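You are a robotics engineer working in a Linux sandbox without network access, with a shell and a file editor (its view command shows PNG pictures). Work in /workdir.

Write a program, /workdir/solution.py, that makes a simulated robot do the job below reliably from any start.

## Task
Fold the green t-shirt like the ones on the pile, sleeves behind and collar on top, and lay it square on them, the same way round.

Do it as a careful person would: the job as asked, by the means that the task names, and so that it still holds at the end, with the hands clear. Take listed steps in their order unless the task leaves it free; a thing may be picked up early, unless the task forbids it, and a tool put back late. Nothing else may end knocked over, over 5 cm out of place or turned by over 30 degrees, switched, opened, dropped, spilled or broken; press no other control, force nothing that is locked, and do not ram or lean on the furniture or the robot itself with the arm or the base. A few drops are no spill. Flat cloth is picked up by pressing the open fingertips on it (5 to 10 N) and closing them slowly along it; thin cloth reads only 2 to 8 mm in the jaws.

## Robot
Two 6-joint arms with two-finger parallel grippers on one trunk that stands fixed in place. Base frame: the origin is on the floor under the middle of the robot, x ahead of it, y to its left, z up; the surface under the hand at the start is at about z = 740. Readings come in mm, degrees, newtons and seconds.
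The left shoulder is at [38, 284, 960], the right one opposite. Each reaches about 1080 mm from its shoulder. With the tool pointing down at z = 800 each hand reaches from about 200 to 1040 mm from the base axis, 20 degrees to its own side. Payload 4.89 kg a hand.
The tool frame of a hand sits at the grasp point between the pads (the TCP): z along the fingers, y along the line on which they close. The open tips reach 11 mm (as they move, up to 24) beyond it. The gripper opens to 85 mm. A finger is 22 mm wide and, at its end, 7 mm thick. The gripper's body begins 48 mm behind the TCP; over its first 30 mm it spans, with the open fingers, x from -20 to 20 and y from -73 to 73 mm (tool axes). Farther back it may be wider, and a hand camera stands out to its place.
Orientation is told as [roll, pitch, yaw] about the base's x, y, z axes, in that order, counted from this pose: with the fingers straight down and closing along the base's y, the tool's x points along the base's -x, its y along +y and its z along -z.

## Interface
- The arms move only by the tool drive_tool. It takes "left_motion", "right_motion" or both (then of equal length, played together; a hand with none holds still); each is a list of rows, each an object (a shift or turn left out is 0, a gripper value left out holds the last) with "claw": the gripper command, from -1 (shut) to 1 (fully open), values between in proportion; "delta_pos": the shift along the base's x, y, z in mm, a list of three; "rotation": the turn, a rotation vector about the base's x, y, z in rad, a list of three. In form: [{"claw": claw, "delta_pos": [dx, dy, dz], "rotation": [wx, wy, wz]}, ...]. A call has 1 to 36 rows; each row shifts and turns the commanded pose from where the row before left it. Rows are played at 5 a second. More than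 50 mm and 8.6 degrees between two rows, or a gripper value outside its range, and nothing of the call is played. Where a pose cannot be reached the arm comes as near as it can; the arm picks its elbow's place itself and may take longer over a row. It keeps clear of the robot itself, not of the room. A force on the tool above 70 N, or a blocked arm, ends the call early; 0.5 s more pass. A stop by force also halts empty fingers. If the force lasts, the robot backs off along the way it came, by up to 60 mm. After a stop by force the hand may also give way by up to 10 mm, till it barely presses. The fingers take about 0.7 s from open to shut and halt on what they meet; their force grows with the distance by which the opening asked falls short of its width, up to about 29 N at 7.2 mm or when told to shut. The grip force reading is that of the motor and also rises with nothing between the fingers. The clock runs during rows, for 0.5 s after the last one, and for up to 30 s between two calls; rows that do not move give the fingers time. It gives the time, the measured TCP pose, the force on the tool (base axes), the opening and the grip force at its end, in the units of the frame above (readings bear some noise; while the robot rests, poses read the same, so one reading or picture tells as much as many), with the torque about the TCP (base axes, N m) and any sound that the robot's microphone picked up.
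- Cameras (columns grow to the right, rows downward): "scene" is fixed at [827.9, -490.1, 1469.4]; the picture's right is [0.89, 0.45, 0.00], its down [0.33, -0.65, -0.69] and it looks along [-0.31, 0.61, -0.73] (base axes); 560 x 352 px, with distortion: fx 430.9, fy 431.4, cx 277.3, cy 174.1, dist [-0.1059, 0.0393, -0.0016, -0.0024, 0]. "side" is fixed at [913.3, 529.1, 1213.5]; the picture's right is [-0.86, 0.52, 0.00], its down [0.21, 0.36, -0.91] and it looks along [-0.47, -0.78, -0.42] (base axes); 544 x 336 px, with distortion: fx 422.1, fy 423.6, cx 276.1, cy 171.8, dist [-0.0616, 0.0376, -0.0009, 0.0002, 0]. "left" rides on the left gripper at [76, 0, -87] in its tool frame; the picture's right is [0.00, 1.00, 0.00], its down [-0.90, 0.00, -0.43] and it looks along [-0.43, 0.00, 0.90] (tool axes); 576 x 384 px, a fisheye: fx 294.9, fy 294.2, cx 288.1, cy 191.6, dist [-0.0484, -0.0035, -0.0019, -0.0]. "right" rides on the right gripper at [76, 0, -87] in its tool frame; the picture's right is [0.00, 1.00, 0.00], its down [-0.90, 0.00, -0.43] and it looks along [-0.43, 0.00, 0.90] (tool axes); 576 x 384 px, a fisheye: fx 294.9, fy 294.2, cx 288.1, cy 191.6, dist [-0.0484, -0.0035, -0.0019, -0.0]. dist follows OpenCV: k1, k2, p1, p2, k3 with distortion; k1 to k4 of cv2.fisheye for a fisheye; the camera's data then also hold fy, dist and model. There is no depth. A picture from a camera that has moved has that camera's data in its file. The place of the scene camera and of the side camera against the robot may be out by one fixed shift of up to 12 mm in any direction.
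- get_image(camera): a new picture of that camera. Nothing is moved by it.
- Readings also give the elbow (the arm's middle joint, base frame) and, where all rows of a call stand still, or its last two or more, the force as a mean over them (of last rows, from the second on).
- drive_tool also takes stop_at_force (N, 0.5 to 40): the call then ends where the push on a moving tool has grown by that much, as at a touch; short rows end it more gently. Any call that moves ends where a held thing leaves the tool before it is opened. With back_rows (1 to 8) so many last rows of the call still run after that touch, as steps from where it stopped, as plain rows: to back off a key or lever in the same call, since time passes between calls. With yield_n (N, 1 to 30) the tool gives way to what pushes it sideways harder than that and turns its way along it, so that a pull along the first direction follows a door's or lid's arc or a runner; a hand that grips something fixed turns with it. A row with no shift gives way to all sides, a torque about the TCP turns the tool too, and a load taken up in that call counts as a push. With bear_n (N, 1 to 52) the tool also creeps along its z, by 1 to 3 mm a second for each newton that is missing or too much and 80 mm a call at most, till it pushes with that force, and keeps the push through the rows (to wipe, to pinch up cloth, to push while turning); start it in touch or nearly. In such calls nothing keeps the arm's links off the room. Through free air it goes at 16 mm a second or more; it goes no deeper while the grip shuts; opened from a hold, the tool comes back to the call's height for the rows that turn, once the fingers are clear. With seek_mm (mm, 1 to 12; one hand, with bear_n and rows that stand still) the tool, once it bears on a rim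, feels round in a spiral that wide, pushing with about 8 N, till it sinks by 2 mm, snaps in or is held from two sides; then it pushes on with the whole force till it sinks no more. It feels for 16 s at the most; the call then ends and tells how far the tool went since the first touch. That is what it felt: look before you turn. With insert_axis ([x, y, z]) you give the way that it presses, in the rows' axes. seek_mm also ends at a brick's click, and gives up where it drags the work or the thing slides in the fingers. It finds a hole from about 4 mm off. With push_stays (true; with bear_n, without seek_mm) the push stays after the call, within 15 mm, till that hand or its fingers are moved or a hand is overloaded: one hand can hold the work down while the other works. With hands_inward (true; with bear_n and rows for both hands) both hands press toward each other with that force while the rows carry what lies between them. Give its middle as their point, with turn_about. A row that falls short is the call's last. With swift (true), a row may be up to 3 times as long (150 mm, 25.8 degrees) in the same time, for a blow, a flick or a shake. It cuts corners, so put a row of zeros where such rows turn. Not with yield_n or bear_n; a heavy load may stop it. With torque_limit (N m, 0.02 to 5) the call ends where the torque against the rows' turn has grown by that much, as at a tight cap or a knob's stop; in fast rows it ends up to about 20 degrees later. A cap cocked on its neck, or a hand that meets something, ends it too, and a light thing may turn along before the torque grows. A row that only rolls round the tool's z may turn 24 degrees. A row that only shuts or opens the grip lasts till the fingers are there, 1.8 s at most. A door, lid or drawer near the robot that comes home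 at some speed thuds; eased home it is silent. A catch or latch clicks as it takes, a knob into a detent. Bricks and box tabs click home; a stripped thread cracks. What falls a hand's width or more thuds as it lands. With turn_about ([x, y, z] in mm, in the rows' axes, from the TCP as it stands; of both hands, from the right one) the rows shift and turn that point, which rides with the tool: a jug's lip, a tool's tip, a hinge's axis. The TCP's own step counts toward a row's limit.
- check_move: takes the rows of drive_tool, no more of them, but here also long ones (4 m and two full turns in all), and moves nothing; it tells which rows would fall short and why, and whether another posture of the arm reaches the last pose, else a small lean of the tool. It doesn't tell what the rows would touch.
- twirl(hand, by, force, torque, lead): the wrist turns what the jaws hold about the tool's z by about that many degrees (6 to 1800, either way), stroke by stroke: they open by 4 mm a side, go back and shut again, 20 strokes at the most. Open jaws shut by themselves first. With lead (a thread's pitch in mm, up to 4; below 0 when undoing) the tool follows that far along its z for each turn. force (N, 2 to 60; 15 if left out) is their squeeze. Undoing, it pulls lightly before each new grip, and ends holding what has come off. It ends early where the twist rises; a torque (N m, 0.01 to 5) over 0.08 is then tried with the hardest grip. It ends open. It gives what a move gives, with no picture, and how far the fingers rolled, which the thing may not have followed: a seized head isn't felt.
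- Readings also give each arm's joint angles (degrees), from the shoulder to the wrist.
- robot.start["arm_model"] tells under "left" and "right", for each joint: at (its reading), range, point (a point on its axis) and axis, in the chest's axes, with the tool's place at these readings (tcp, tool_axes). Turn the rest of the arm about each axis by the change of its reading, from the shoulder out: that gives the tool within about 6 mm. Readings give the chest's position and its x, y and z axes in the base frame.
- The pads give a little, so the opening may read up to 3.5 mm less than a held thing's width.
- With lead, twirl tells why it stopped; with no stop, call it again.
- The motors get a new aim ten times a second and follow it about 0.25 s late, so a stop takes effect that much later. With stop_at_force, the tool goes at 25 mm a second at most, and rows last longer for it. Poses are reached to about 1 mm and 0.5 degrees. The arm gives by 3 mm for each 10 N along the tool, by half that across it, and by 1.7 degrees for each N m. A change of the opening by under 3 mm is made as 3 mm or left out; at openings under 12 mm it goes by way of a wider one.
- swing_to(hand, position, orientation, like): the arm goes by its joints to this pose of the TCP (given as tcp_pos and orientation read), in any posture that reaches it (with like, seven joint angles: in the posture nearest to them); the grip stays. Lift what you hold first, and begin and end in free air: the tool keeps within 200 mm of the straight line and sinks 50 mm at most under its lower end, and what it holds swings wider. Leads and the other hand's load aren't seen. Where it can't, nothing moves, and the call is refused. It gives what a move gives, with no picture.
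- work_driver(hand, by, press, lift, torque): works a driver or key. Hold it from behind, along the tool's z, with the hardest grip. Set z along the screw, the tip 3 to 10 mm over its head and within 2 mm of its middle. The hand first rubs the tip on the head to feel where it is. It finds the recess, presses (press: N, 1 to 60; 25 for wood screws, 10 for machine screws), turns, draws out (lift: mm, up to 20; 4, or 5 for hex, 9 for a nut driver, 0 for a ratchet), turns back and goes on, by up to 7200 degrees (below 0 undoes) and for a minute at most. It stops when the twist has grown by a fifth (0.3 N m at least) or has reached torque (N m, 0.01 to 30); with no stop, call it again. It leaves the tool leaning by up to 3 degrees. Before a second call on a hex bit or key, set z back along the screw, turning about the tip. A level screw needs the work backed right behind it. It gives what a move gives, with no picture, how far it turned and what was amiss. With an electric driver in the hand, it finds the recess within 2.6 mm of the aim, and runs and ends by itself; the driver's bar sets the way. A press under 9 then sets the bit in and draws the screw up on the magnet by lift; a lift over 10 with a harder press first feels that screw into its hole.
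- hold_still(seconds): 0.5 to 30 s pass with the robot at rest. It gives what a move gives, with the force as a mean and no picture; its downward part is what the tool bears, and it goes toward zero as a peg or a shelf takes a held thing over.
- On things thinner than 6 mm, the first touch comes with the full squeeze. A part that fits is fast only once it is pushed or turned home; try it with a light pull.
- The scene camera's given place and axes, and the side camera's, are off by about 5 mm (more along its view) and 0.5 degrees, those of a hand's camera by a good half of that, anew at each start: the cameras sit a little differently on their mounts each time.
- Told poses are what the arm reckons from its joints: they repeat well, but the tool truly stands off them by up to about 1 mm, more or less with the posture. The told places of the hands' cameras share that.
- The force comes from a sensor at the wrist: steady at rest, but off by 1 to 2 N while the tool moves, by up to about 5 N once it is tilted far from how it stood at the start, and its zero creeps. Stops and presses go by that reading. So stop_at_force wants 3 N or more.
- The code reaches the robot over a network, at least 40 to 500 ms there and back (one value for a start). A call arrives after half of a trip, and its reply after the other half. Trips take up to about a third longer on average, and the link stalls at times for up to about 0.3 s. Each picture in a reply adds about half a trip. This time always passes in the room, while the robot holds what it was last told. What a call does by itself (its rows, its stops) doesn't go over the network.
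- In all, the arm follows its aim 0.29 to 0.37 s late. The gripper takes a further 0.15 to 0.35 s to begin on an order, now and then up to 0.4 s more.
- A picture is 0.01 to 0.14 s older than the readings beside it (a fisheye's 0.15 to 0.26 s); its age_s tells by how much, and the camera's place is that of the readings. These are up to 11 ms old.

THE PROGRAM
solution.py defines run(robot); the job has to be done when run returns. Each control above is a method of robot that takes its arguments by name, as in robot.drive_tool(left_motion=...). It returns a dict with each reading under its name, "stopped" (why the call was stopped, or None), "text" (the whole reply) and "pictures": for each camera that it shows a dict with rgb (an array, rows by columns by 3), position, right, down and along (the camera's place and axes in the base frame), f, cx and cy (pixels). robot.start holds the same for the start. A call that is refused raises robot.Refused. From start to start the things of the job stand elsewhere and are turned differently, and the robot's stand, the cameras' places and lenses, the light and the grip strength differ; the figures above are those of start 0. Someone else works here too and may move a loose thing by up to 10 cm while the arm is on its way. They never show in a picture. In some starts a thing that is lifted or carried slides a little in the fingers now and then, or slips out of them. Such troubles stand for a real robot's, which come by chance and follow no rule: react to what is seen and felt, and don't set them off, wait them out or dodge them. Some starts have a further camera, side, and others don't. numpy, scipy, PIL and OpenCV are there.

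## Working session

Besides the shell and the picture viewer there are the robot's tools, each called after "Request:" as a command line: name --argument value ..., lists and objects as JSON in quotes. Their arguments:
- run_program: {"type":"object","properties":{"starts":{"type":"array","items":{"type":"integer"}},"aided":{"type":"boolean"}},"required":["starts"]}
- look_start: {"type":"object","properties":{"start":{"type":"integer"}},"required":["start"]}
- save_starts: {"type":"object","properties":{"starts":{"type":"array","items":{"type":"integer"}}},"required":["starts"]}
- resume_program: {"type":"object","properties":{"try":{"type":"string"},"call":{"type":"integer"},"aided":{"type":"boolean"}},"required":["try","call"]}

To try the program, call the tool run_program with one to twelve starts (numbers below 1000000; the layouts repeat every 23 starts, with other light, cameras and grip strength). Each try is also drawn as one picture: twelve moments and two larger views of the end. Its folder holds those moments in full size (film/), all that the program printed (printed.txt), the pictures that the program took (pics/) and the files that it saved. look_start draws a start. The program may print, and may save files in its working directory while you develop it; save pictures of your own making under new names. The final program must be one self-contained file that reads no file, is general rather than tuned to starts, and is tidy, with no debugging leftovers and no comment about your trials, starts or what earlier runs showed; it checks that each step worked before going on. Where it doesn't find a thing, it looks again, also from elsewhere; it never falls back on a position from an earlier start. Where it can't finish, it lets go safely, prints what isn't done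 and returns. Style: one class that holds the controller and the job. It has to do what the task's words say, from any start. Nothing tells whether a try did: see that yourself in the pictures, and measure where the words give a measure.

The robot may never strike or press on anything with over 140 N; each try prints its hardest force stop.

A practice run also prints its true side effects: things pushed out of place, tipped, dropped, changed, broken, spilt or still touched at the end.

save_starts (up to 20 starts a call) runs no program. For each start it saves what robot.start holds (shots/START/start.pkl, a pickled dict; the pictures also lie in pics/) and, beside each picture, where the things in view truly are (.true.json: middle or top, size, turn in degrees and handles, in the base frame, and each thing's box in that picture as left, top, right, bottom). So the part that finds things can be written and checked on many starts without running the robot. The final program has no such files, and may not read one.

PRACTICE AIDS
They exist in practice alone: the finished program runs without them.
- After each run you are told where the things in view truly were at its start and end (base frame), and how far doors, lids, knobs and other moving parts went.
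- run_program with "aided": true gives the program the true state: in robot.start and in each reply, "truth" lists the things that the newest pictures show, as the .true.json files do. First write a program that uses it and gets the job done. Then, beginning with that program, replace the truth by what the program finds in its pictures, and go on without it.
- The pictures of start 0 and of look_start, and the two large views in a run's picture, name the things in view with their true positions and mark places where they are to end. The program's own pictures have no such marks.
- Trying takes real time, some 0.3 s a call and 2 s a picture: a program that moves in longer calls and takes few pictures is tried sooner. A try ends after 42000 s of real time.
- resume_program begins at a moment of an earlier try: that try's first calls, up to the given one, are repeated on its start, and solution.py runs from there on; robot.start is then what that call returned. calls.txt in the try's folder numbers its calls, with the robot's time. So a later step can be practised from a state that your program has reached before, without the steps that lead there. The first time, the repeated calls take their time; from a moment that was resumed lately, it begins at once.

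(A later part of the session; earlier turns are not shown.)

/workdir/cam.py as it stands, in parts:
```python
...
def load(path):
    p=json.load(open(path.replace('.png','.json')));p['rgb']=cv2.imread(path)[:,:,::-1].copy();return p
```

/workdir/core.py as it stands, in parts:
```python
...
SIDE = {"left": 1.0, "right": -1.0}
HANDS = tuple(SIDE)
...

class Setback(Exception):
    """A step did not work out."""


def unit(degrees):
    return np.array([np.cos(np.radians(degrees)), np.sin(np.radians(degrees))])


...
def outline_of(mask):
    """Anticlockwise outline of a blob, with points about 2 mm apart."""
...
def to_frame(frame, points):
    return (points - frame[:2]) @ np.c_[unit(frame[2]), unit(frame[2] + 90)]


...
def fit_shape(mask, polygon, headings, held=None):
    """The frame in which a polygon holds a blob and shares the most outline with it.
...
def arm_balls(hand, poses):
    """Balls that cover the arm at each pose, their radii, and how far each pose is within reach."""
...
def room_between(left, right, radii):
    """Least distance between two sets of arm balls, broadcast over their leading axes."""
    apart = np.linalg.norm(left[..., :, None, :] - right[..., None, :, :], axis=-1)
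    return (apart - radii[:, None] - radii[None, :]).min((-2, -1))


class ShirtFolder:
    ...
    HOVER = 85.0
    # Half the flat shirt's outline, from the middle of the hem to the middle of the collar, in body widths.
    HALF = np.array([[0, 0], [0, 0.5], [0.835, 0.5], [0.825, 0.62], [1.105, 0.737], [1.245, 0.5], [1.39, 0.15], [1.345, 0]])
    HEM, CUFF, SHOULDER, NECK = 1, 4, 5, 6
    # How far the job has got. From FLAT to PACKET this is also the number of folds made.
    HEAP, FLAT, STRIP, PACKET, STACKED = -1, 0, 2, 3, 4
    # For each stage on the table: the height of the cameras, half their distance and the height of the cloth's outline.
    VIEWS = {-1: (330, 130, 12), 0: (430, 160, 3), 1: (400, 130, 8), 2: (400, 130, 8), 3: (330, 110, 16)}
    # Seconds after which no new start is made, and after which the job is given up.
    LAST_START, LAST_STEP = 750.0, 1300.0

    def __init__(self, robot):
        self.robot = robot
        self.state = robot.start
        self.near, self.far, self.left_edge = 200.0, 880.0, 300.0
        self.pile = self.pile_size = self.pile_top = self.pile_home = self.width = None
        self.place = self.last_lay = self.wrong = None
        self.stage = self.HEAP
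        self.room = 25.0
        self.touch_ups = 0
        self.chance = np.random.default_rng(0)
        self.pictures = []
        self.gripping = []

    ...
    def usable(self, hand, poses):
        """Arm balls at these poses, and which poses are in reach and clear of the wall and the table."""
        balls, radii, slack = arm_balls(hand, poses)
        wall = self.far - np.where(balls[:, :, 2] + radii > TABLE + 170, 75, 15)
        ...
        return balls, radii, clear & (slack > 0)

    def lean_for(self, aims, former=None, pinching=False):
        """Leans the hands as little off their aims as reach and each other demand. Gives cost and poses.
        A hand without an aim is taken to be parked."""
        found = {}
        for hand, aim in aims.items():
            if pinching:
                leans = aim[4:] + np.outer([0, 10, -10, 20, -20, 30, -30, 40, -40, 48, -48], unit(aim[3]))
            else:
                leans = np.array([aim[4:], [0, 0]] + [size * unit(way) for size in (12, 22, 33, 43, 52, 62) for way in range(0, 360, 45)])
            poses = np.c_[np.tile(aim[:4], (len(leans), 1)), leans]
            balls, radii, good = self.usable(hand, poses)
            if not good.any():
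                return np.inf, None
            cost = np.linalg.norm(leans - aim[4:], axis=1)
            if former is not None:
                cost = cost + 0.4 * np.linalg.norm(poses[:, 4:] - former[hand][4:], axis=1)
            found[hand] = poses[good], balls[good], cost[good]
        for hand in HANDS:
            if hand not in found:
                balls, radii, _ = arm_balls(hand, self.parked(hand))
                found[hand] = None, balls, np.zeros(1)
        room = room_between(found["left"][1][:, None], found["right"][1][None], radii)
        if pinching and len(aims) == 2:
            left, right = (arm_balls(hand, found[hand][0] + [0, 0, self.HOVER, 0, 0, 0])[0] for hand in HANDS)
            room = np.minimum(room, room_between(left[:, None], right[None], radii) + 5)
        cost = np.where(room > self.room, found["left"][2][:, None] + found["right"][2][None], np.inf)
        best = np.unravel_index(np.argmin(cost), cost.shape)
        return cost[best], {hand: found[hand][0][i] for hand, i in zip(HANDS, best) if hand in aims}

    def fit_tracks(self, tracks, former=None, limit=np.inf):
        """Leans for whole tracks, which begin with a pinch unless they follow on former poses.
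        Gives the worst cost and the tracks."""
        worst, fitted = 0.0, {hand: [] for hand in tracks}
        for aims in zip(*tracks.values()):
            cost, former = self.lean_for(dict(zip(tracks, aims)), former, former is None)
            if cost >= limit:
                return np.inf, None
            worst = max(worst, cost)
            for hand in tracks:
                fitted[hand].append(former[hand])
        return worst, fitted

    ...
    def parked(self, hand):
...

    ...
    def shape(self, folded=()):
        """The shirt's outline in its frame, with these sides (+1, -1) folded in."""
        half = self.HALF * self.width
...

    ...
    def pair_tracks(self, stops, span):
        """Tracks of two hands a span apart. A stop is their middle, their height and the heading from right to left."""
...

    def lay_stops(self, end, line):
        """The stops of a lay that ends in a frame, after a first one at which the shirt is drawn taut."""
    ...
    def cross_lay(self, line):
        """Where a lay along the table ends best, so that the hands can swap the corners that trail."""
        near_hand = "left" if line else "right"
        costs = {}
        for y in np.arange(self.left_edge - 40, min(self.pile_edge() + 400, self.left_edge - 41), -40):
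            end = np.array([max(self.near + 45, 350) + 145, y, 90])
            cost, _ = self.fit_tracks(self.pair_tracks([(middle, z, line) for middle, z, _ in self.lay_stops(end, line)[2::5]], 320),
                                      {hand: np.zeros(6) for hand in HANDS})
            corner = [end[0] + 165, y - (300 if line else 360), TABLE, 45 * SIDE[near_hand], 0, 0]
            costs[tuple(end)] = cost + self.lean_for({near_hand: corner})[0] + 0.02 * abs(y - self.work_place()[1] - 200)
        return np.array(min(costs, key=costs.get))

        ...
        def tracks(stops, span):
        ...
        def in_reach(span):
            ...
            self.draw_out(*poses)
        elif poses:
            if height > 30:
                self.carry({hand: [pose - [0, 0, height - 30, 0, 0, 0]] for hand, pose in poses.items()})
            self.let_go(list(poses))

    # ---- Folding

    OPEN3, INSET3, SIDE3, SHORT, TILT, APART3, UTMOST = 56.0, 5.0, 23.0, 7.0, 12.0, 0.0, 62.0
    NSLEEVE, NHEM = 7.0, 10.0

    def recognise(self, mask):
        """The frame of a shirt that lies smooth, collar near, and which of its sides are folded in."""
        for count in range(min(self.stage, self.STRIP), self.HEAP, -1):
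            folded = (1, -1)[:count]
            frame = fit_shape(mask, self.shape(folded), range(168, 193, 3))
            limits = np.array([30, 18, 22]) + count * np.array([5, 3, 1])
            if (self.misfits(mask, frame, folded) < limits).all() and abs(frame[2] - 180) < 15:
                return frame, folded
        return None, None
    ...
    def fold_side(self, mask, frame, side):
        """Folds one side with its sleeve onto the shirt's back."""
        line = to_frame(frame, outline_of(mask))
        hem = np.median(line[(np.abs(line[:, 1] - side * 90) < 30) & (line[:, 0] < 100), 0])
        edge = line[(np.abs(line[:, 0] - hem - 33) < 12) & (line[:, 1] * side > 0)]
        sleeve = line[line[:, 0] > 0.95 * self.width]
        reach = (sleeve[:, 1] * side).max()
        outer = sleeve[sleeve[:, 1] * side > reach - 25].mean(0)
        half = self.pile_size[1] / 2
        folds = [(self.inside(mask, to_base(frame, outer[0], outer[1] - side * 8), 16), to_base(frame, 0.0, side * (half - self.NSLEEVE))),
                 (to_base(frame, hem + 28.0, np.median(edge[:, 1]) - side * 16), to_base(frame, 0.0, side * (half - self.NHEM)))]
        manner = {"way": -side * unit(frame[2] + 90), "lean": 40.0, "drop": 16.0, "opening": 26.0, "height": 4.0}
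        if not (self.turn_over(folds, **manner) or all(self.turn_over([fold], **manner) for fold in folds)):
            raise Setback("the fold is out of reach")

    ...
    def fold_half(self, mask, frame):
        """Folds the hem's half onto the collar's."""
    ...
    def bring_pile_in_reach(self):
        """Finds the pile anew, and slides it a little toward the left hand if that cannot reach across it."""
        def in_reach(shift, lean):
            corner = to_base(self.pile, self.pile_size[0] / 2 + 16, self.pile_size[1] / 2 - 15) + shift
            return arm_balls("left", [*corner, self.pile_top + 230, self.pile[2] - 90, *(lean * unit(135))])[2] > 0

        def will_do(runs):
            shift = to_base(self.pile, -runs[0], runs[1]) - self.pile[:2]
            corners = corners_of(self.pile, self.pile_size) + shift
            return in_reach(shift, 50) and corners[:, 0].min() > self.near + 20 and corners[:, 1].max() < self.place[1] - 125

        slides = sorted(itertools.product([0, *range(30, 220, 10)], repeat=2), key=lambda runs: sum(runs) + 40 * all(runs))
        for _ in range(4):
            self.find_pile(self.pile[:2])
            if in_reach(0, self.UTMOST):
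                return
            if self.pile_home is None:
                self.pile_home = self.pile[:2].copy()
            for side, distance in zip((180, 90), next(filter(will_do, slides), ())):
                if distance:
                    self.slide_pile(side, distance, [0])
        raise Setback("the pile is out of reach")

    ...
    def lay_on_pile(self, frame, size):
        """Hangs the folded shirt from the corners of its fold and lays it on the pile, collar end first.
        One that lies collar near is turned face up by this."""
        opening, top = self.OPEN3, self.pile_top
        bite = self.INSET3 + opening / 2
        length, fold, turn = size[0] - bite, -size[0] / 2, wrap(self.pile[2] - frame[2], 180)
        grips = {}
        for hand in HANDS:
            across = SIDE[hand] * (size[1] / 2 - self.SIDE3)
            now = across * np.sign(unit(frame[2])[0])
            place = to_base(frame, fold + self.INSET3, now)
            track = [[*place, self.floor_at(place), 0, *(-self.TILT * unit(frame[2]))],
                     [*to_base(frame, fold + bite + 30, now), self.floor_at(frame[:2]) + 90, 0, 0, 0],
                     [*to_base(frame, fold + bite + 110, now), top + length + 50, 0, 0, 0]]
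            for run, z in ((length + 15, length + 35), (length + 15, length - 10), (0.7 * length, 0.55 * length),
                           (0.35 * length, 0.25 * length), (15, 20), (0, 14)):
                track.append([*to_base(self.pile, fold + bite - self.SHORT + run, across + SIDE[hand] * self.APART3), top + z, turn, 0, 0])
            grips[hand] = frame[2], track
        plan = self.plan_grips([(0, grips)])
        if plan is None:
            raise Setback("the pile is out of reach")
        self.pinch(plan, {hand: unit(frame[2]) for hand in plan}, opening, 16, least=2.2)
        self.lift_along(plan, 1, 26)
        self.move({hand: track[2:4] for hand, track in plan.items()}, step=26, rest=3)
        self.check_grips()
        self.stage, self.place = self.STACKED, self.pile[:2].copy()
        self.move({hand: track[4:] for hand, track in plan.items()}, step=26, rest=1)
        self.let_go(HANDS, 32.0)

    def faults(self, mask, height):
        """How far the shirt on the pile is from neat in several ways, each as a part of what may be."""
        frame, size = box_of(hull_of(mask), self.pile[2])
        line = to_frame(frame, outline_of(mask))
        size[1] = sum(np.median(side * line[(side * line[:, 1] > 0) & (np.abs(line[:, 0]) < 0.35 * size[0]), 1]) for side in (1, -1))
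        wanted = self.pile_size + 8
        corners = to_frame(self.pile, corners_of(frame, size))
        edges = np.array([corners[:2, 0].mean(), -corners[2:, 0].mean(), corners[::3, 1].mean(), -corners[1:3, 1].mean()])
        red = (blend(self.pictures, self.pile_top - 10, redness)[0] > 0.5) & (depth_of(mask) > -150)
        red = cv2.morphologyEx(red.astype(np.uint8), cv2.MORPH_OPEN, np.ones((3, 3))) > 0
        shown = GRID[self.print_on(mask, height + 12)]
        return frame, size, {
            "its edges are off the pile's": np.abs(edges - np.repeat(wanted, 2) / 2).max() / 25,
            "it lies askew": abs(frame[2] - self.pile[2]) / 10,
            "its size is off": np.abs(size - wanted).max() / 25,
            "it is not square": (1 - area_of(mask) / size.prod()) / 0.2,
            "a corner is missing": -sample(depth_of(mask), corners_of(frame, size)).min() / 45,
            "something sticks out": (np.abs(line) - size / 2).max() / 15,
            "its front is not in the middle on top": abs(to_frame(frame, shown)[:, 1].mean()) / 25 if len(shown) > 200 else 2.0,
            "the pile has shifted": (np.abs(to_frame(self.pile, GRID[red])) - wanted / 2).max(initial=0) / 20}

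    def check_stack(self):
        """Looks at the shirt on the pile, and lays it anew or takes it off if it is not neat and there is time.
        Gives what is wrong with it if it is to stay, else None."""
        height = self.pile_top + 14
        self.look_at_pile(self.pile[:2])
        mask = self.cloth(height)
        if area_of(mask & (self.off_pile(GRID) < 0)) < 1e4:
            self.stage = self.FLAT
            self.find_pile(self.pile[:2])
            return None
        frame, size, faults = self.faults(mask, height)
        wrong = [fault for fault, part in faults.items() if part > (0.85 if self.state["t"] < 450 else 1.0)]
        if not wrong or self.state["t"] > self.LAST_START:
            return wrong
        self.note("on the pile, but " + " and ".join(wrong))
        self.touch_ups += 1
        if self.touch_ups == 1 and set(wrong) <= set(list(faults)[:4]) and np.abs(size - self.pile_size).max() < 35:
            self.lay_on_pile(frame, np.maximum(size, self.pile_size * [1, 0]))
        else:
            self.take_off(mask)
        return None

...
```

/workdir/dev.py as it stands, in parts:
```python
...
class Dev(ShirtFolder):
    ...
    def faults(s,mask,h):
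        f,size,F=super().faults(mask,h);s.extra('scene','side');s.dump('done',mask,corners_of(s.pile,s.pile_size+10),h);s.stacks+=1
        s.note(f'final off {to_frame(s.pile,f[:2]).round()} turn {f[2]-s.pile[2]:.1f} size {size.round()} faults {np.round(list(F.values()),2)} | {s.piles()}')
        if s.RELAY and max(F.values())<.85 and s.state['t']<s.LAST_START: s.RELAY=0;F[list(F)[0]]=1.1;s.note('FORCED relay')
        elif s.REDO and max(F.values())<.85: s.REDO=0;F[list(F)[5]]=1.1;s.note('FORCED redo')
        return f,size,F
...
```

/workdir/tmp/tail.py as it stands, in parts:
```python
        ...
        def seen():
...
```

View /workdir/tmp/a.png

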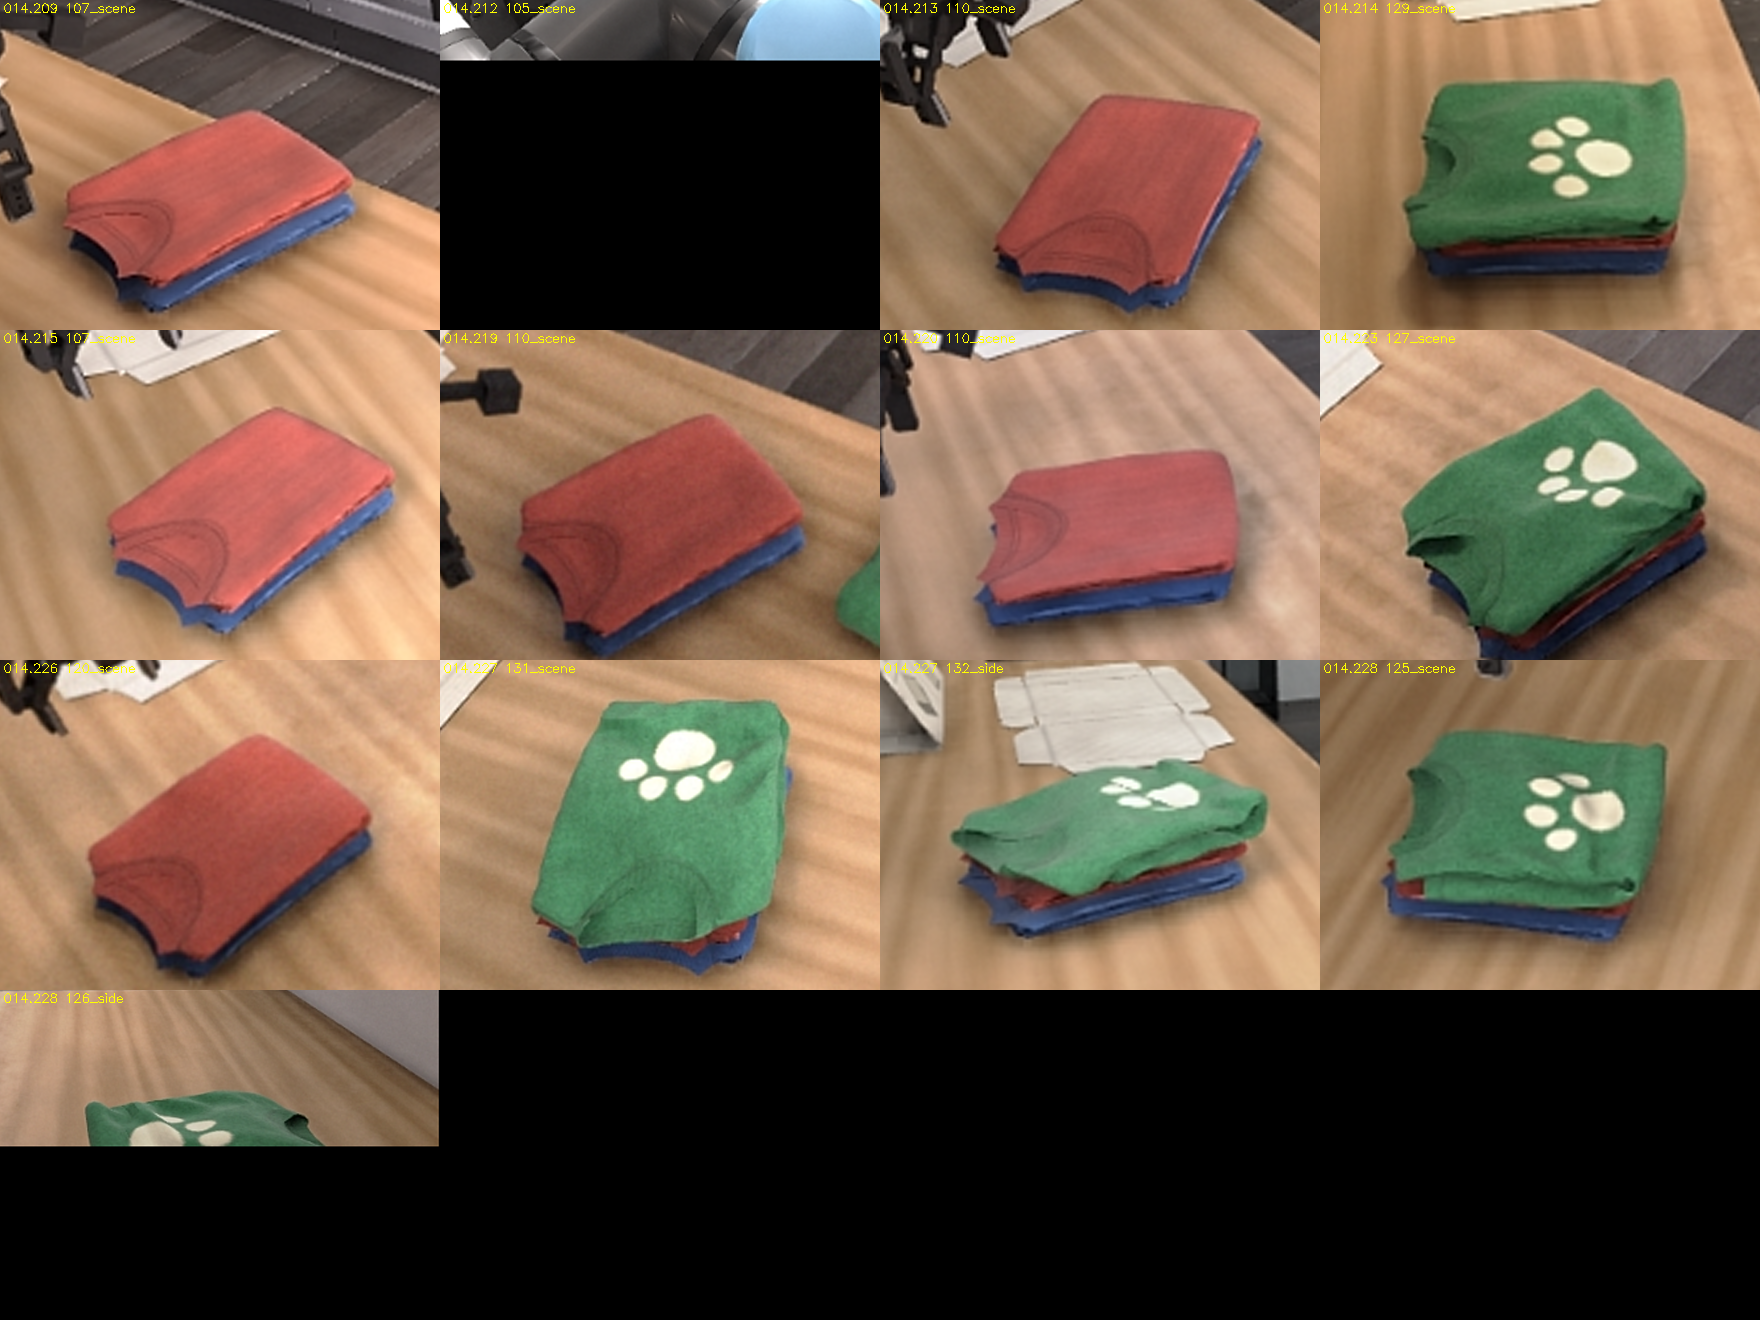

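```bash
cd /workdir; cat > t9.py <<'E'
import glob,re,sys,numpy as np,core as C
class R: start={'t':0}
class Stop(Exception):pass
class F(C.ShirtFolder):
    def pinch(s,plan,*a,**k): s.plan=plan;raise Stop
def make(d):
    f=F(R);f.near,f.far,f.left_edge=d['table'];p=d['pile'];f.pile,f.pile_size,f.pile_top=p[:3],p[3:5],p[5];f.width=1.39*p[3];return f
for D in sorted(glob.glob('runs/014*')+glob.glob('runs/012*')):
    fs=sorted(glob.glob(D+'/v0*strip.npz'))
    if not fs: continue
    d=np.load(fs[-1]);f=make(d);m=d['mask'];fr=C.fit_shape(m,f.shape((1,-1)),range(168,193,3))
    try: f.fold_half(m,fr)
    except Stop: pass
    except C.Setback as e: print(D,e);continue
    P={h:np.vstack([np.linspace(a,b,5)[:-1] for a,b in zip(t,t[1:])]+[t[-1:]]) for h,t in f.plan.items()}
    (l,r,ls),(rr,_,rs)=(C.arm_balls(h,P[h]) for h in C.HANDS);room=C.room_between(l,rr,r);k=room.argmin()
    ap=np.linalg.norm(l[k][:,None]-rr[k][None],axis=-1)-r[:,None]-r[None];ij=np.unravel_index(ap.argmin(),ap.shape)
    print(D[5:].replace('_start','.'),'room wp',room[::4].round().astype(int),'min',int(room.min()),k,tuple(map(int,ij)),'slack',int(ls.min()),int(rs.min()),'L',P['left'][-1].round().astype(int),'R',P['right'][-1].round().astype(int))
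E
python3 t9.py; grep -hE '^\[(149|150)' -A45 runs/014_start227/tb.txt | grep -E 'tcp|orient|joint angles|hand' | cut -c1-200 | head -24
```

```text
012.161 room wp [77 48 49 26 25 34] min 25 16 (10, 10) slack 2 4 L [535  64 766 -91 -45   1] R [532 -48 766  89 -33   0]
012.162 room wp [26 25 25 27 25 32] min 24 2 (10, 10) slack 63 6 L [479 124 766 -91 -45   1] R [468  11 766  89 -33   0]
012.163 room wp [73 44 45 25 26 26] min 14 14 (10, 10) slack 18 14 L [517  34 766 -88 -43   0] R [519 -75 766  92 -33   0]
012.164 room wp [74 30 32 39 38 42] min 26 6 (12, 17) slack 9 0 L [605 275 766 -90 -45   0] R [ 610  165  766 -130    0  -12]
012.165 room wp [53 44 46 27 27 26] min 25 20 (11, 11) slack 146 117 L [392  50 766 -88 -45  -2] R [406 -57 766  92 -33   0]
012.166 room wp [85 43 44 27 26 33] min 19 14 (10, 10) slack 10 14 L [575  24 766 -87 -33   0] R [581 -83 766  73 -45  -2]
012.169 room wp [77 39 39 27 28 34] min 27 12 (13, 13) slack 0 11 L [553  45 766 -92 -22   0] R [538 -56 766  88 -45   2]
012.170 room wp [86 26 30 34 35 34] min 25 4 (10, 10) slack 17 0 L [532 107 766 -86 -43   0] R [541  -8 766  94 -45  -3]
012.171 room wp [52 44 45 26 31 30] min 14 18 (10, 10) slack 3 23 L [535  64 766 -91 -45   1] R [533 -44 766  89 -33   0]
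012.173 room wp [72 44 45 25 26 26] min 13 14 (10, 10) slack 14 5 L [533  48 766 -88 -43   0] R [538 -60 766  92 -33   0]
012.178 room wp [53 44 45 26 26 27] min 14 14 (10, 10) slack 106 132 L [398  41 766 -89 -45  -1] R [404 -67 766  91 -33   0]
012.181 room wp [79 67 43 25 40 29] min 25 12 (11, 11) slack 1 8 L [413 388 766 -89 -16  16] R [409 282 766  91 -45  -1]
014.209 room wp [32 26 26 26 26 26] min 26 11 (10, 10) slack 30 26 L [480  61 766 -89 -45  -1] R [488 -59 766  91 -45  -1]
014.212 room wp [104  28  28  28  28  28] min 28 11 (10, 10) slack 5 6 L [556  42 766 -89 -45  -1] R [564 -80 766  91 -45  -1]
014.213 room wp [97 33 33 33 33 33] min 33 11 (10, 10) slack 6 10 L [529  57 766 -88 -45  -2] R [538 -70 766  92 -45  -2]
014.214 room wp [58 49 26 28 27 26] min 25 19 (10, 10) slack 15 41 L [512  40 766 -88 -43   0] R [530 -71 766  92 -45  -2]
014.215 room wp [101  27  28  30  29  25] min 25 20 (10, 10) slack 9 10 L [556  63 766 -90 -45   0] R [558 -56 766  90 -43   0]
014.219 room wp [87 41 43 30 30 25] min 11 18 (10, 10) slack 2 3 L [571  52 766 -90 -45   0] R [571 -53 766  90 -33   0]
014.220 room wp [40 34 34 34 34 34] min 33 11 (10, 10) slack 59 53 L [453  48 766 -87 -45  -2] R [460 -80 766  93 -45  -2]
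014.223 room wp [43 37 37 37 37 37] min 36 11 (10, 10) slack 77 50 L [453 100 766 -90 -45   0] R [451 -31 766  90 -45   0]
014.226 room wp [58 49 26 29 30 29] min 26 8 (10, 10) slack 49 71 L [456  34 766 -87 -43   0] R [471 -78 766  93 -45  -2]
014.227 room wp [93 71 26 33 27 31] min 15 15 (8, 10) slack 7 13 L [414 413 766 -91 -16  16] R [413 293 766  89 -45   1]
014.228 room wp [62 26 27 30 29 25] min 25 20 (10, 10) slack 114 120 L [383  73 766 -70 -45   0] R [391 -45 766  90 -43   0]
    self.move({hand: track[1:last + 1] for hand, track in plan.items()}, step=step, rest=1)
    raise Setback("a hand did not get where it was sent")
<run_path>.Setback: a hand did not get where it was sent
During handling of the above exception, another exception occurred:
    self.move({hand: track[passed:] if passed > 3 else [*track[passed:0:-1], track[0] + [0, 0, 14, 0, 0, 0]]
               for hand, track in plan.items()}, step=step)
    self.carry({hand: [pose - [0, 0, height - 30, 0, 0, 0]] for hand, pose in poses.items()})
<run_path>.Setback: a move ended early (stopped in row 1 (left hand): the arm was blocked (arm near the other arm); the commanded pose is now the measured one)
left_tcp_pos: [438.7, 418.8, 830.9]
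left_orientation: [15.9, -15.4, -92.8]
left_joint angles: [-36.0, -1.4, 0.0, 150.2, 152.1, 68.3, -126.0]
left hand out of reach, approached as far as the arm can: row 1 (row 1: the arm would meet the other arm; short by 11.0 mm and 3.0 degrees)
right_tcp_pos: [433.0, 292.8, 832.5]
right_orientation: [-39.6, -0.3, 89.2]
right_joint angles: [62.6, 51.4, 0.0, 76.6, 148.5, 124.6, -32.9]
right hand out of reach, approached as far as the arm can: row 1 (row 1: the arm would meet the other arm; short by 11.0 mm and 0.0 degrees)
stopped in row 1 (left hand): the arm was blocked (arm near the other arm); the commanded pose is now the measured one
```

```bash
cd /workdir; python3 - <<'E'
s=open('core.py').read()
old=s[s.index("    def lean_for("):s.index("    def fit_tracks(")]
new='''    def lean_for(self, aims, former=None, pinching=False):
        """Leans the hands as little off their aims as reach and each other demand, also on the way from
        former poses. Gives cost and poses. A hand without an aim is taken to be parked."""
        poses, balls, costs, midway = {}, {}, {}, {}
        for hand in HANDS:
            if hand not in aims:
                balls[hand], radii, _ = arm_balls(hand, self.parked(hand))
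                costs[hand], midway[hand] = np.zeros(1), balls[hand]
                continue
            aim = aims[hand]
            if pinching:
                leans = aim[4:] + np.outer([0, 10, -10, 20, -20, 30, -30, 40, -40, 48, -48], unit(aim[3]))
            else:
                leans = np.array([aim[4:], [0, 0]] + [size * unit(way) for size in (12, 22, 33, 43, 52, 62) for way in range(0, 360, 45)])
            options = np.c_[np.tile(aim[:4], (len(leans), 1)), leans]
            covers, radii, good = self.usable(hand, options)
            if not good.any():
                return np.inf, None
            poses[hand], balls[hand], costs[hand] = options[good], covers[good], np.linalg.norm(leans[good] - aim[4:], axis=1)
            if former is not None:
                midway[hand], _, slack = arm_balls(hand, (poses[hand] + former[hand]) / 2)
                costs[hand] += 0.4 * np.linalg.norm(leans[good] - former[hand][4:], axis=1) - np.minimum(slack, 0)
        cost = costs["left"][:, None] + costs["right"][None]
        room = room_between(balls["left"][:, None], balls["right"][None], radii)
        if former is not None:
            cost += 5 * np.maximum(self.room - 3 - room_between(midway["left"][:, None], midway["right"][None], radii), 0)
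        if pinching and len(aims) == 2:
            left, right = (arm_balls(hand, poses[hand] + [0, 0, self.HOVER, 0, 0, 0])[0] for hand in HANDS)
            room = np.minimum(room, room_between(left[:, None], right[None], radii) + 5)
        cost[room <= self.room] = np.inf
        best = np.unravel_index(np.argmin(cost), cost.shape)
        return cost[best], {hand: poses[hand][index] for hand, index in zip(HANDS, best) if hand in aims}

'''
s=s.replace(old,new)
old='''            cost, _ = self.fit_tracks(self.pair_tracks([(middle, z, line) for middle, z, _ in self.lay_stops(end, line)[2::5]], 320),
                                      {hand: np.zeros(6) for hand in HANDS})
'''
new='''            tracks = self.pair_tracks(self.lay_stops(end, line)[2::5], 320)
            cost = max(self.lean_for(dict(zip(HANDS, aims)))[0] for aims in zip(*tracks.values()))
'''
assert old in s
s=s.replace(old,new)
open('core.py','w').write(s)
E
python3 t9.py | cut -c1-150
cat > t10.py <<'E'
import glob,numpy as np,core as C
for F in sorted(glob.glob('runs/01[24]*/v*done.npz')):
    d=np.load(F);p=d['pile'];l=C.to_frame(p[:3],C.outline_of(d['mask']));w=(p[3:5]+8)/2
    print(F[5:].replace('_start','.')[:-9],np.r_[l.max(0)-w,-l.min(0)-w].round().astype(int),end=' | ')
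E
python3 t10.py
```

```text
012.161 room wp [77 48 49 26 25 34] min 25 16 (10, 10) slack 2 4 L [535  64 766 -91 -45   1] R [532 -48 766  89 -33   0]
012.162 room wp [26 25 25 27 25 32] min 24 2 (10, 10) slack 63 6 L [479 124 766 -91 -45   1] R [468  11 766  89 -33   0]
012.163 room wp [73 44 45 25 35 33] min 25 12 (11, 11) slack 18 14 L [517  34 766 -88 -33   0] R [519 -75 766  92 -45  -2]
012.164 room wp [74 30 32 39 38 42] min 26 6 (12, 17) slack 9 0 L [605 275 766 -90 -45   0] R [ 610  165  766 -130    0  -12]
012.165 room wp [53 44 46 27 27 26] min 25 20 (11, 11) slack 146 117 L [392  50 766 -88 -45  -2] R [406 -57 766  92 -33   0]
012.166 room wp [85 43 44 27 26 26] min 25 20 (11, 11) slack 10 14 L [575  24 766 -87 -43   0] R [581 -83 766  73 -33   0]
012.169 room wp [77 39 39 27 28 34] min 27 12 (13, 13) slack 0 11 L [553  45 766 -92 -22   0] R [538 -56 766  88 -45   2]
012.170 room wp [86 26 30 34 35 34] min 25 4 (10, 10) slack 17 0 L [532 107 766 -86 -43   0] R [541  -8 766  94 -45  -3]
012.171 room wp [52 44 45 26 31 35] min 26 12 (11, 11) slack 3 23 L [535  64 766 -91 -22   0] R [533 -44 766  89 -45   1]
012.173 room wp [72 44 45 25 34 31] min 25 12 (11, 11) slack 14 5 L [533  48 766 -88 -33   0] R [538 -60 766  92 -45  -1]
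012.178 room wp [53 44 45 26 33 29] min 25 12 (11, 11) slack 106 127 L [398  41 766 -89 -33   0] R [404 -67 766  91 -45  -1]
012.181 room wp [79 67 43 25 40 29] min 25 12 (11, 11) slack 1 8 L [413 388 766 -89 -16  16] R [409 282 766  91 -45  -1]
014.209 room wp [32 26 26 26 26 26] min 26 11 (10, 10) slack 30 26 L [480  61 766 -89 -45  -1] R [488 -59 766  91 -45  -1]
014.212 room wp [104  28  28  28  28  28] min 28 11 (10, 10) slack 5 6 L [556  42 766 -89 -45  -1] R [564 -80 766  91 -45  -1]
014.213 room wp [97 33 33 33 33 33] min 33 11 (10, 10) slack 6 10 L [529  57 766 -88 -45  -2] R [538 -70 766  92 -45  -2]
014.214 room wp [58 49 26 28 27 26] min 25 19 (10, 10) slack 15 41 L [512  40 766 -88 -43   0] R [530 -71 766  92 -45  -2]
014.215 room wp [101  27  28  30  29  25] min 25 20 (10, 10) slack 9 10 L [556  63 766 -90 -45   0] R [558 -56 766  90 -43   0]
014.219 room wp [87 41 43 30 30 34] min 30 12 (13, 13) slack 2 3 L [571  52 766 -90 -22   0] R [571 -53 766  90 -45   0]
014.220 room wp [40 34 34 34 34 34] min 33 11 (10, 10) slack 59 53 L [453  48 766 -87 -45  -2] R [460 -80 766  93 -45  -2]
014.223 room wp [43 37 37 37 37 37] min 36 11 (10, 10) slack 77 50 L [453 100 766 -90 -45   0] R [451 -31 766  90 -45   0]
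014.226 room wp [58 49 26 29 30 29] min 26 8 (10, 10) slack 49 71 L [456  34 766 -87 -43   0] R [471 -78 766  93 -45  -2]
014.227 room wp [93 71 26 33 42 31] min 25 8 (10, 10) slack 7 13 L [414 413 766 -91 -16  16] R [413 293 766  89 -45   1]
014.228 room wp [62 26 27 30 29 25] min 25 20 (10, 10) slack 114 120 L [383  73 766 -70 -45   0] R [391 -45 766  90 -43   0]
012.161/v09 [15 25  6 16] | 012.162/v07 [ -8 -10   7   8] | 012.162/v08 [-11  -9   7   6] | 012.163/v07 [-5 -1  3 11] | 012.163/v17 [ 0 -4  4 15] | 012.165/v07 [-15  -2   8  -3] | 012.165/v29 [-2  9  4 18] | 012.166/v07 [-18   0  10   5] | 012.166/v16 [-3 -4  4 14] | 012.169/v07 [-16  -4   8   8] | 012.169/v08 [ -9 -10   5  14] | 012.169/v09 [-9 -9  6 10] | 012.170/v07 [-1  4  0  9] | 012.170/v08 [-5  4  1  5] | 012.171/v07 [ -1 -11  -1   6] | 012.171/v08 [ 0 -5  4  9] | 012.171/v16 [ 6  1 -1 13] | 012.173/v07 [-8  7  6  6] | 012.173/v20 [-11   0   5   4] | 012.178/v07 [ 0 17  9  2] | 012.178/v30 [-12  10   6  -7] | 012.181/v07 [  4 -13   1  20] | 012.181/v15 [ 4 -7 -3  5] | 014.209/v07 [-19   6  11  11] | 014.212/v07 [-1 26  3  9] | 014.213/v07 [-6  4  3  8] | 014.214/v07 [ 4  0  1 15] | 014.215/v07 [-5  6  0 10] | 014.219/v07 [ 2  6  2 17] | 014.220/v07 [-2  0  6 16] | 014.223/v07 [-7 -6  1 11] | 014.226/v08 [-3  2 -6  8] | 014.227/v07 [ 2 18 15 -4] | 014.228/v07 [-7 11  3  5] | 
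```

```bash
cd /workdir; python3 - <<'E'
s=open('core.py').read()
def rep(a,b,n=1):
    global s
    assert s.count(a)>=1,a
    s=s.replace(a,b)
rep('''class Setback(Exception):
    """A step did not work out."""


''','')
rep("Setback","RuntimeError")
rep('''    OPEN3, INSET3, SIDE3, SHORT, TILT, APART3, UTMOST = 56.0, 5.0, 23.0, 7.0, 12.0, 0.0, 62.0
    NSLEEVE, NHEM = 7.0, 10.0

''','')
rep('''        """Folds one side with its sleeve onto the shirt's back."""''','''        """Folds one side with its sleeve onto the shirt's back. The crease lies a little inside the pile's width,
        since a fold bulges."""''')
rep("side * (half - self.NSLEEVE)","side * (half - 7)")
rep("side * (half - self.NHEM)","side * (half - 10)")
rep("in_reach(0, self.UTMOST)","in_reach(0, 62)")
rep('''        One that lies collar near is turned face up by this."""
        opening, top = self.OPEN3, self.pile_top
        bite = self.INSET3 + opening / 2
''','''        One that lies collar near is turned face up by this. The pinch is wide and leans back, to take all layers."""
        opening, inset, lean, top = 56.0, 5.0, 12.0, self.pile_top
        bite = inset + opening / 2
''')
rep("(size[1] / 2 - self.SIDE3)","(size[1] / 2 - 23)")
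rep("fold + self.INSET3","fold + inset")
rep("-self.TILT * unit","-lean * unit")
rep("fold + bite - self.SHORT + run, across + SIDE[hand] * self.APART3)","fold + bite - 5 + run, across)")
rep('''    # Seconds after which no new start is made, and after which the job is given up.
    LAST_START, LAST_STEP = 750.0, 1300.0
''','''    # Seconds after which a barely neat shirt may stay, after which none is folded anew, and after which the job is given up.
    LAST_POLISH, LAST_REDO, LAST_STEP = 450.0, 680.0, 1080.0
''')
rep('''(0.85 if self.state["t"] < 450 else 1.0)''','''(0.85 if self.state["t"] < self.LAST_POLISH else 1.0)''')
rep("self.LAST_START","self.LAST_REDO")
rep('''        self.near, self.far, self.left_edge = 200.0, 880.0, 300.0
''','''        # Cautious bounds for the first moves, until the table's edges have been seen.
        self.near, self.far, self.left_edge = 200.0, 880.0, 300.0
''')
rep('''            "its size is off": np.abs(size - wanted).max() / 25,
''','''            "it juts out over the pile": (np.abs(to_frame(self.pile, outline_of(mask))) - wanted / 2).max() / 25,
            "its size is off": np.abs(size - wanted).max() / 25,
''')
rep('''        """How far the shirt on the pile is from neat in several ways, each as a part of what may be."""''','''        """The frame and size of the shirt on the pile, and how far it is from neat in several ways, each as a part
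        of what may be. Laying it anew can mend the first five."""''')
rep("list(faults)[:4]","list(faults)[:5]")
open('core.py','w').write(s)
d=open('dev.py').read()
d=d.replace('Setback','RuntimeError').replace('LAST_START','LAST_REDO').replace('list(F)[5]','list(F)[6]')
open('dev.py','w').write(d)
E
grep -n "Setback\|LAST_START" *.py | grep -v solution.py | cut -c1-100 | head; python3 -m pyflakes core.py 2>&1 | head; awk 'length>130{print FILENAME": "FNR": "length}' core.py; sed -n 1,200p mock.py | head -120
```

```text
t9.py:14:    except C.Setback as e: print(D,e);continue
var.py:1:VAR={'all':{'LAST_START':300,'LAST_STEP':410,'REDO':1,'STOPFLAT':1}}
python3.13: No module named pyflakes
core.py: 353: 144
core.py: 369: 138
core.py: 589: 131
core.py: 632: 137
core.py: 715: 131
core.py: 882: 133
core.py: 1036: 133
import sys,json,pickle,os,time,importlib.util,numpy as np,cv2
from scipy.spatial.transform import Rotation as Rot
spec=importlib.util.spec_from_file_location('sol','/workdir/solution.py');S=importlib.util.module_from_spec(spec);spec.loader.exec_module(S)
ST=json.load(open('/workdir/tmp/stands.json'))
HALF=S.ShirtFolder.HALF*304
def full(h): return np.vstack([h,(h*[1,-1])[::-1]])
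class Refused(Exception): pass
class Mock:
    Refused=Refused
    def __init__(s,n,flip=False):
        s.S=dict(ST[str(n)]);s.S['pile']=np.array(s.S['pile'],float);s.slip=-1;s.grabs=0;s.home=s.S['pile'].copy();s.stopped=None;s.start=pickle.load(open(f'/workdir/shots/{n}/start.pkl','rb'));s.st={k:v for k,v in s.start.items() if k!='pictures'}
        s.p={h:np.array(s.st[h+'_tcp_pos']) for h in S.HANDS};s.R={h:Rot.identity() for h in S.HANDS};s.gap={h:85.2 for h in S.HANDS}
        s.t=0;s.stage=0;s.c=np.array(s.S['heap']);a=np.linspace(0,6.28,20);s.poly=S.to_base(np.r_[s.c,-55.],np.cos(a)*130,np.sin(a)*85);s.hem=[s.c,s.c]
        s.start['truth']=s.truth();s.flip=flip;s.minroom=999;s.minslack=999;s.calls=0
        cam=s.start['pictures']['left'];r,c=np.indices((384,576));u=(c-cam['cx'])/cam['f'];v=(r-cam['cy'])/cam['fy'];d=np.hypot(u,v)+1e-9;t=d.copy()
        for _ in range(8): t=d/np.polyval([*cam['dist'][3::-1],1],t*t)
        t=np.minimum(t,1.5);s.rays=np.dstack([u/d*np.sin(t),v/d*np.sin(t),np.cos(t)]);s.cam=cam;s.white=False;s.cz=742
    def truth(s):
        return [dict(name='folded red t-shirt',centre=[*s.S['pile'].round().tolist(),771],yaw=0),dict(name='green t-shirt',own_corners=[[*s.hem[0],741],[*s.hem[1],741],[0,0,0],[0,0,0]])]
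    def reply(s):
        o=dict(t=s.t,stopped=s.stopped,text='',pictures={},truth=s.truth())
        d=np.linalg.norm(s.p['left']-s.p['right']);T=max(0,d-272)*.2*(s.gap['left']<5 and s.gap['right']<5 and s.stage<2)
        for h in S.HANDS:
            o[h+'_tcp_pos']=s.p[h].round(1).tolist();o[h+'_orientation']=s.R[h].as_euler('xyz',degrees=True).round(1).tolist();o[h+'_finger_gap']=s.gap[h]
            o[h+'_wrist_force']=(-S.SIDE[h]*T*(s.p['left']-s.p['right'])/d).tolist();o[h+'_grasp_force']=0
        return o
    def pose(s,h):
        f=S.ShirtFolder.__new__(S.ShirtFolder);f.state=s.reply();return S.ShirtFolder.pose(f,h)
    def drive_tool(s,left_motion=None,right_motion=None,**kw):
        M={h:m for h,m in(('left',left_motion),('right',right_motion)) if m};n={len(m) for m in M.values()};assert len(n)==1;n=n.pop();assert 1<=n<=36
        json.dumps([M,kw]);s.calls+=1;rel=[];s.stopped=None
        if 'bear_n' in kw: s.grabs+=1;s.since=0
        for i in range(n):
            for h,m in M.items():
                dp=np.array(m[i].get('delta_pos',[0,0,0]),float);dr=np.array(m[i].get('rotation',[0,0,0]),float)
                assert np.linalg.norm(dp)<=50 and np.degrees(np.linalg.norm(dr))<=8.6,(dp,dr)
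                s.p[h]=s.p[h]+dp;s.R[h]=Rot.from_rotvec(dr)*s.R[h]
                if 'claw' in m[i]:
                    g=(m[i]['claw']+1)*42.6;assert -1<=m[i]['claw']<=1
                    if s.gap[h]<5 and g>10 and 'bear_n' not in kw: rel.append(h)
                    s.gap[h]=max(g,3)
            q=s.pose('right')
            if s.gap['right']>80 and q[2]<750:
                P=np.r_[s.S['pile'],s.S['yaw']];u=S.to_frame(P,q[:2]);pen=np.array([114,94])+11-abs(u)
                if (pen>0).all():
                    k=np.argmin(pen);d=-np.sign(u[k])*pen[k]*S.unit(P[2]+90*k);s.S['pile']=s.S['pile']+d
                    if s.stage==6: s.poly=s.poly+d;s.f[:2]+=d
            if 'bear_n' not in kw and s.grabs==s.slip:
                s.since+=1
                if s.since==s.at: s.gap['left']=0.;s.stopped='slip';s.slip=-1;s.lost=True;return s.reply()
            (a,r,sa),(b,_,sb)=[S.arm_balls(h,s.pose(h)) for h in S.HANDS];room=S.room_between(a,b,r)[0]
            if room<5 and room<s.minroom-3: print('   !! room',round(room),s.pose('left').round(),s.pose('right').round())
            if min(sa,sb)<-14 and min(sa,sb)<s.minslack-5: print('   !! slack',sa,sb,s.pose('left').round(),s.pose('right').round())
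            s.minroom=min(s.minroom,room);s.minslack=min(s.minslack,sa[0],sb[0])
        s.t+=n*.2+.8
        if s.stage<2 and len(M)==2 and s.gap['left']<5 and s.gap['right']<5 and s.p['left'][2]<800 and 'bear_n' not in kw and not rel:
            L,R=s.pose('left')[:2],s.pose('right')[:2];m=(L+R)/2;line=S.heading(L-R)
            if abs(S.wrap(line-90))>45:
                k=1 if abs(line)>90 else -1;s.f=np.r_[S.to_base(np.r_[m,90],-330,-15*k),90+20*k];q=S.to_base(s.f,*full(HALF).T);q[:,1]=np.minimum(q[:,1],m[1]+10);s.poly=q;s.white=(k<0)!=s.flip;s.stage=0
            else: s.f=np.r_[m+(15,0),180];s.poly=S.to_base(s.f,*full(HALF).T);s.white=False;s.stage=1
        if rel: s.released(rel)
        return s.reply()
    def released(s,hs):
        p=s.pose(hs[0])[:2]
        if getattr(s,'lost',0) and s.stage>=2 and len(hs)==2: s.lost=0;return
        if len(hs)==1 and (s.stage in(0,1,5,6)):
            s.lost=0;a=np.linspace(0,6.28,20);s.poly=S.to_base(np.r_[p-(0,210),90.],np.cos(a)*220,np.sin(a)*60);s.stage=0;s.cz=742;s.white=False;return
        if s.stage==0:
            s.stage=1
        elif s.stage==1: s.stage=2
        elif s.stage in(2,3):
            s.part=getattr(s,'part',0)+len(hs)
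            if s.part>=2:
                s.part=0;q=S.to_frame(s.f,s.poly);k=np.sign(S.to_frame(s.f,p)[1]) if len(hs)==2 and 0 else (1 if s.stage==2 else -1)
                q[:,1]=k*np.minimum(k*q[:,1],90);s.poly=S.to_base(s.f,*q.T);s.stage+=1
        elif s.stage==4:
            s.part+=len(hs)
            if s.part<2 and len(hs)<2: return
            q=S.to_frame(s.f,s.poly)
            if S.to_frame(s.f,p)[0]<200: q=q[q[:,0]>100];q=np.vstack([[(203,90)],q,[(203,-90)]]);q[:,0]=406-q[:,0]
            else: q[:,0]=np.maximum(q[:,0],196)
            s.poly=S.to_base(s.f,*q.T);s.stage=5
        elif s.stage in(5,6) and 'right' in hs:
            s.poly=S.to_base(np.r_[s.S['pile'],s.S['yaw']],*full(np.array([(-113,0),(-113,93),(90,93),(114,54),(97,28),(96,0.)])).T);s.cz=790;s.stage=6;s.white=True;s.f=np.r_[S.to_base(np.r_[s.S['pile'],s.S['yaw']],-290.),s.S['yaw']]
    def get_image(s,camera):
        s.t+=.4;o=s.reply()
        if camera not in S.HANDS: return o
        A=s.R[camera].as_matrix()@np.diag([-1,1,-1]);pos=s.p[camera]+A@[76,0,-87];ax=[A@v for v in([0,1,0],[-.9026,0,-.4305],[-.4305,0,.9026])]
        d=s.rays@np.array(ax);im=np.full((384,576,3),60,'u1')
        def paint(poly,z,col):
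            k=np.where(d[...,2]<-.01,(z-pos[2])/np.minimum(d[...,2],-.01),1e5);P=pos[:2]+d[...,:2]*k[...,None]
            m=np.zeros((1400,2400),'u1');cv2.fillPoly(m,[np.round(np.c_[poly[:,1]+1200,poly[:,0]]).astype('i4')],255)
            im[cv2.remap(m,(P[...,1]+1200).astype('f4'),P[...,0].astype('f4'),cv2.INTER_LINEAR)>127]=col
        n,l=s.S['near'],s.S['left'];paint(np.array([(n,l),(n+700,l),(n+700,-1190),(n,-1190)]),740,(220,170,110))
        paint(S.to_base(np.r_[s.S['pile'],s.S['yaw']],*full(np.array([(-109,0),(-109,88),(90,88),(109,54),(97,28),(96,0.)])).T),778,(190,70,65))
        paint(s.poly,s.cz,(70,150,90))
        if s.white: paint(S.to_base(s.f,*full(np.array([(210,0),(210,25),(260,25),(260,0.)])).T),s.cz,(240,240,240))
        o['pictures']={camera:{**s.cam,'rgb':im,'position':pos,'right':ax[0],'down':ax[1],'along':ax[2]}};return o
if __name__=='__main__':
    import shutil
    for a in sys.argv[1:]:
        D='/workdir/tmp/mock/'+a;shutil.rmtree(D,True);os.makedirs(D);os.chdir(D)
        w=a.rstrip('f').split('x');m=Mock(int(w[0])%23,a.endswith('f'));m.slip,m.at=(int(w[1]),int(w[2])) if len(w)>1 else (-1,0);t=time.time();S.run(m);print('RESULT',a,'stage',m.stage,'t',round(m.t),'calls',m.calls,'room',round(m.minroom),'slack',round(m.minslack),'pile off',(m.S['pile']-m.home).round(),'setbacks',open('log.txt').read().count('setback'),'cpu',round(time.time()-t))
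```

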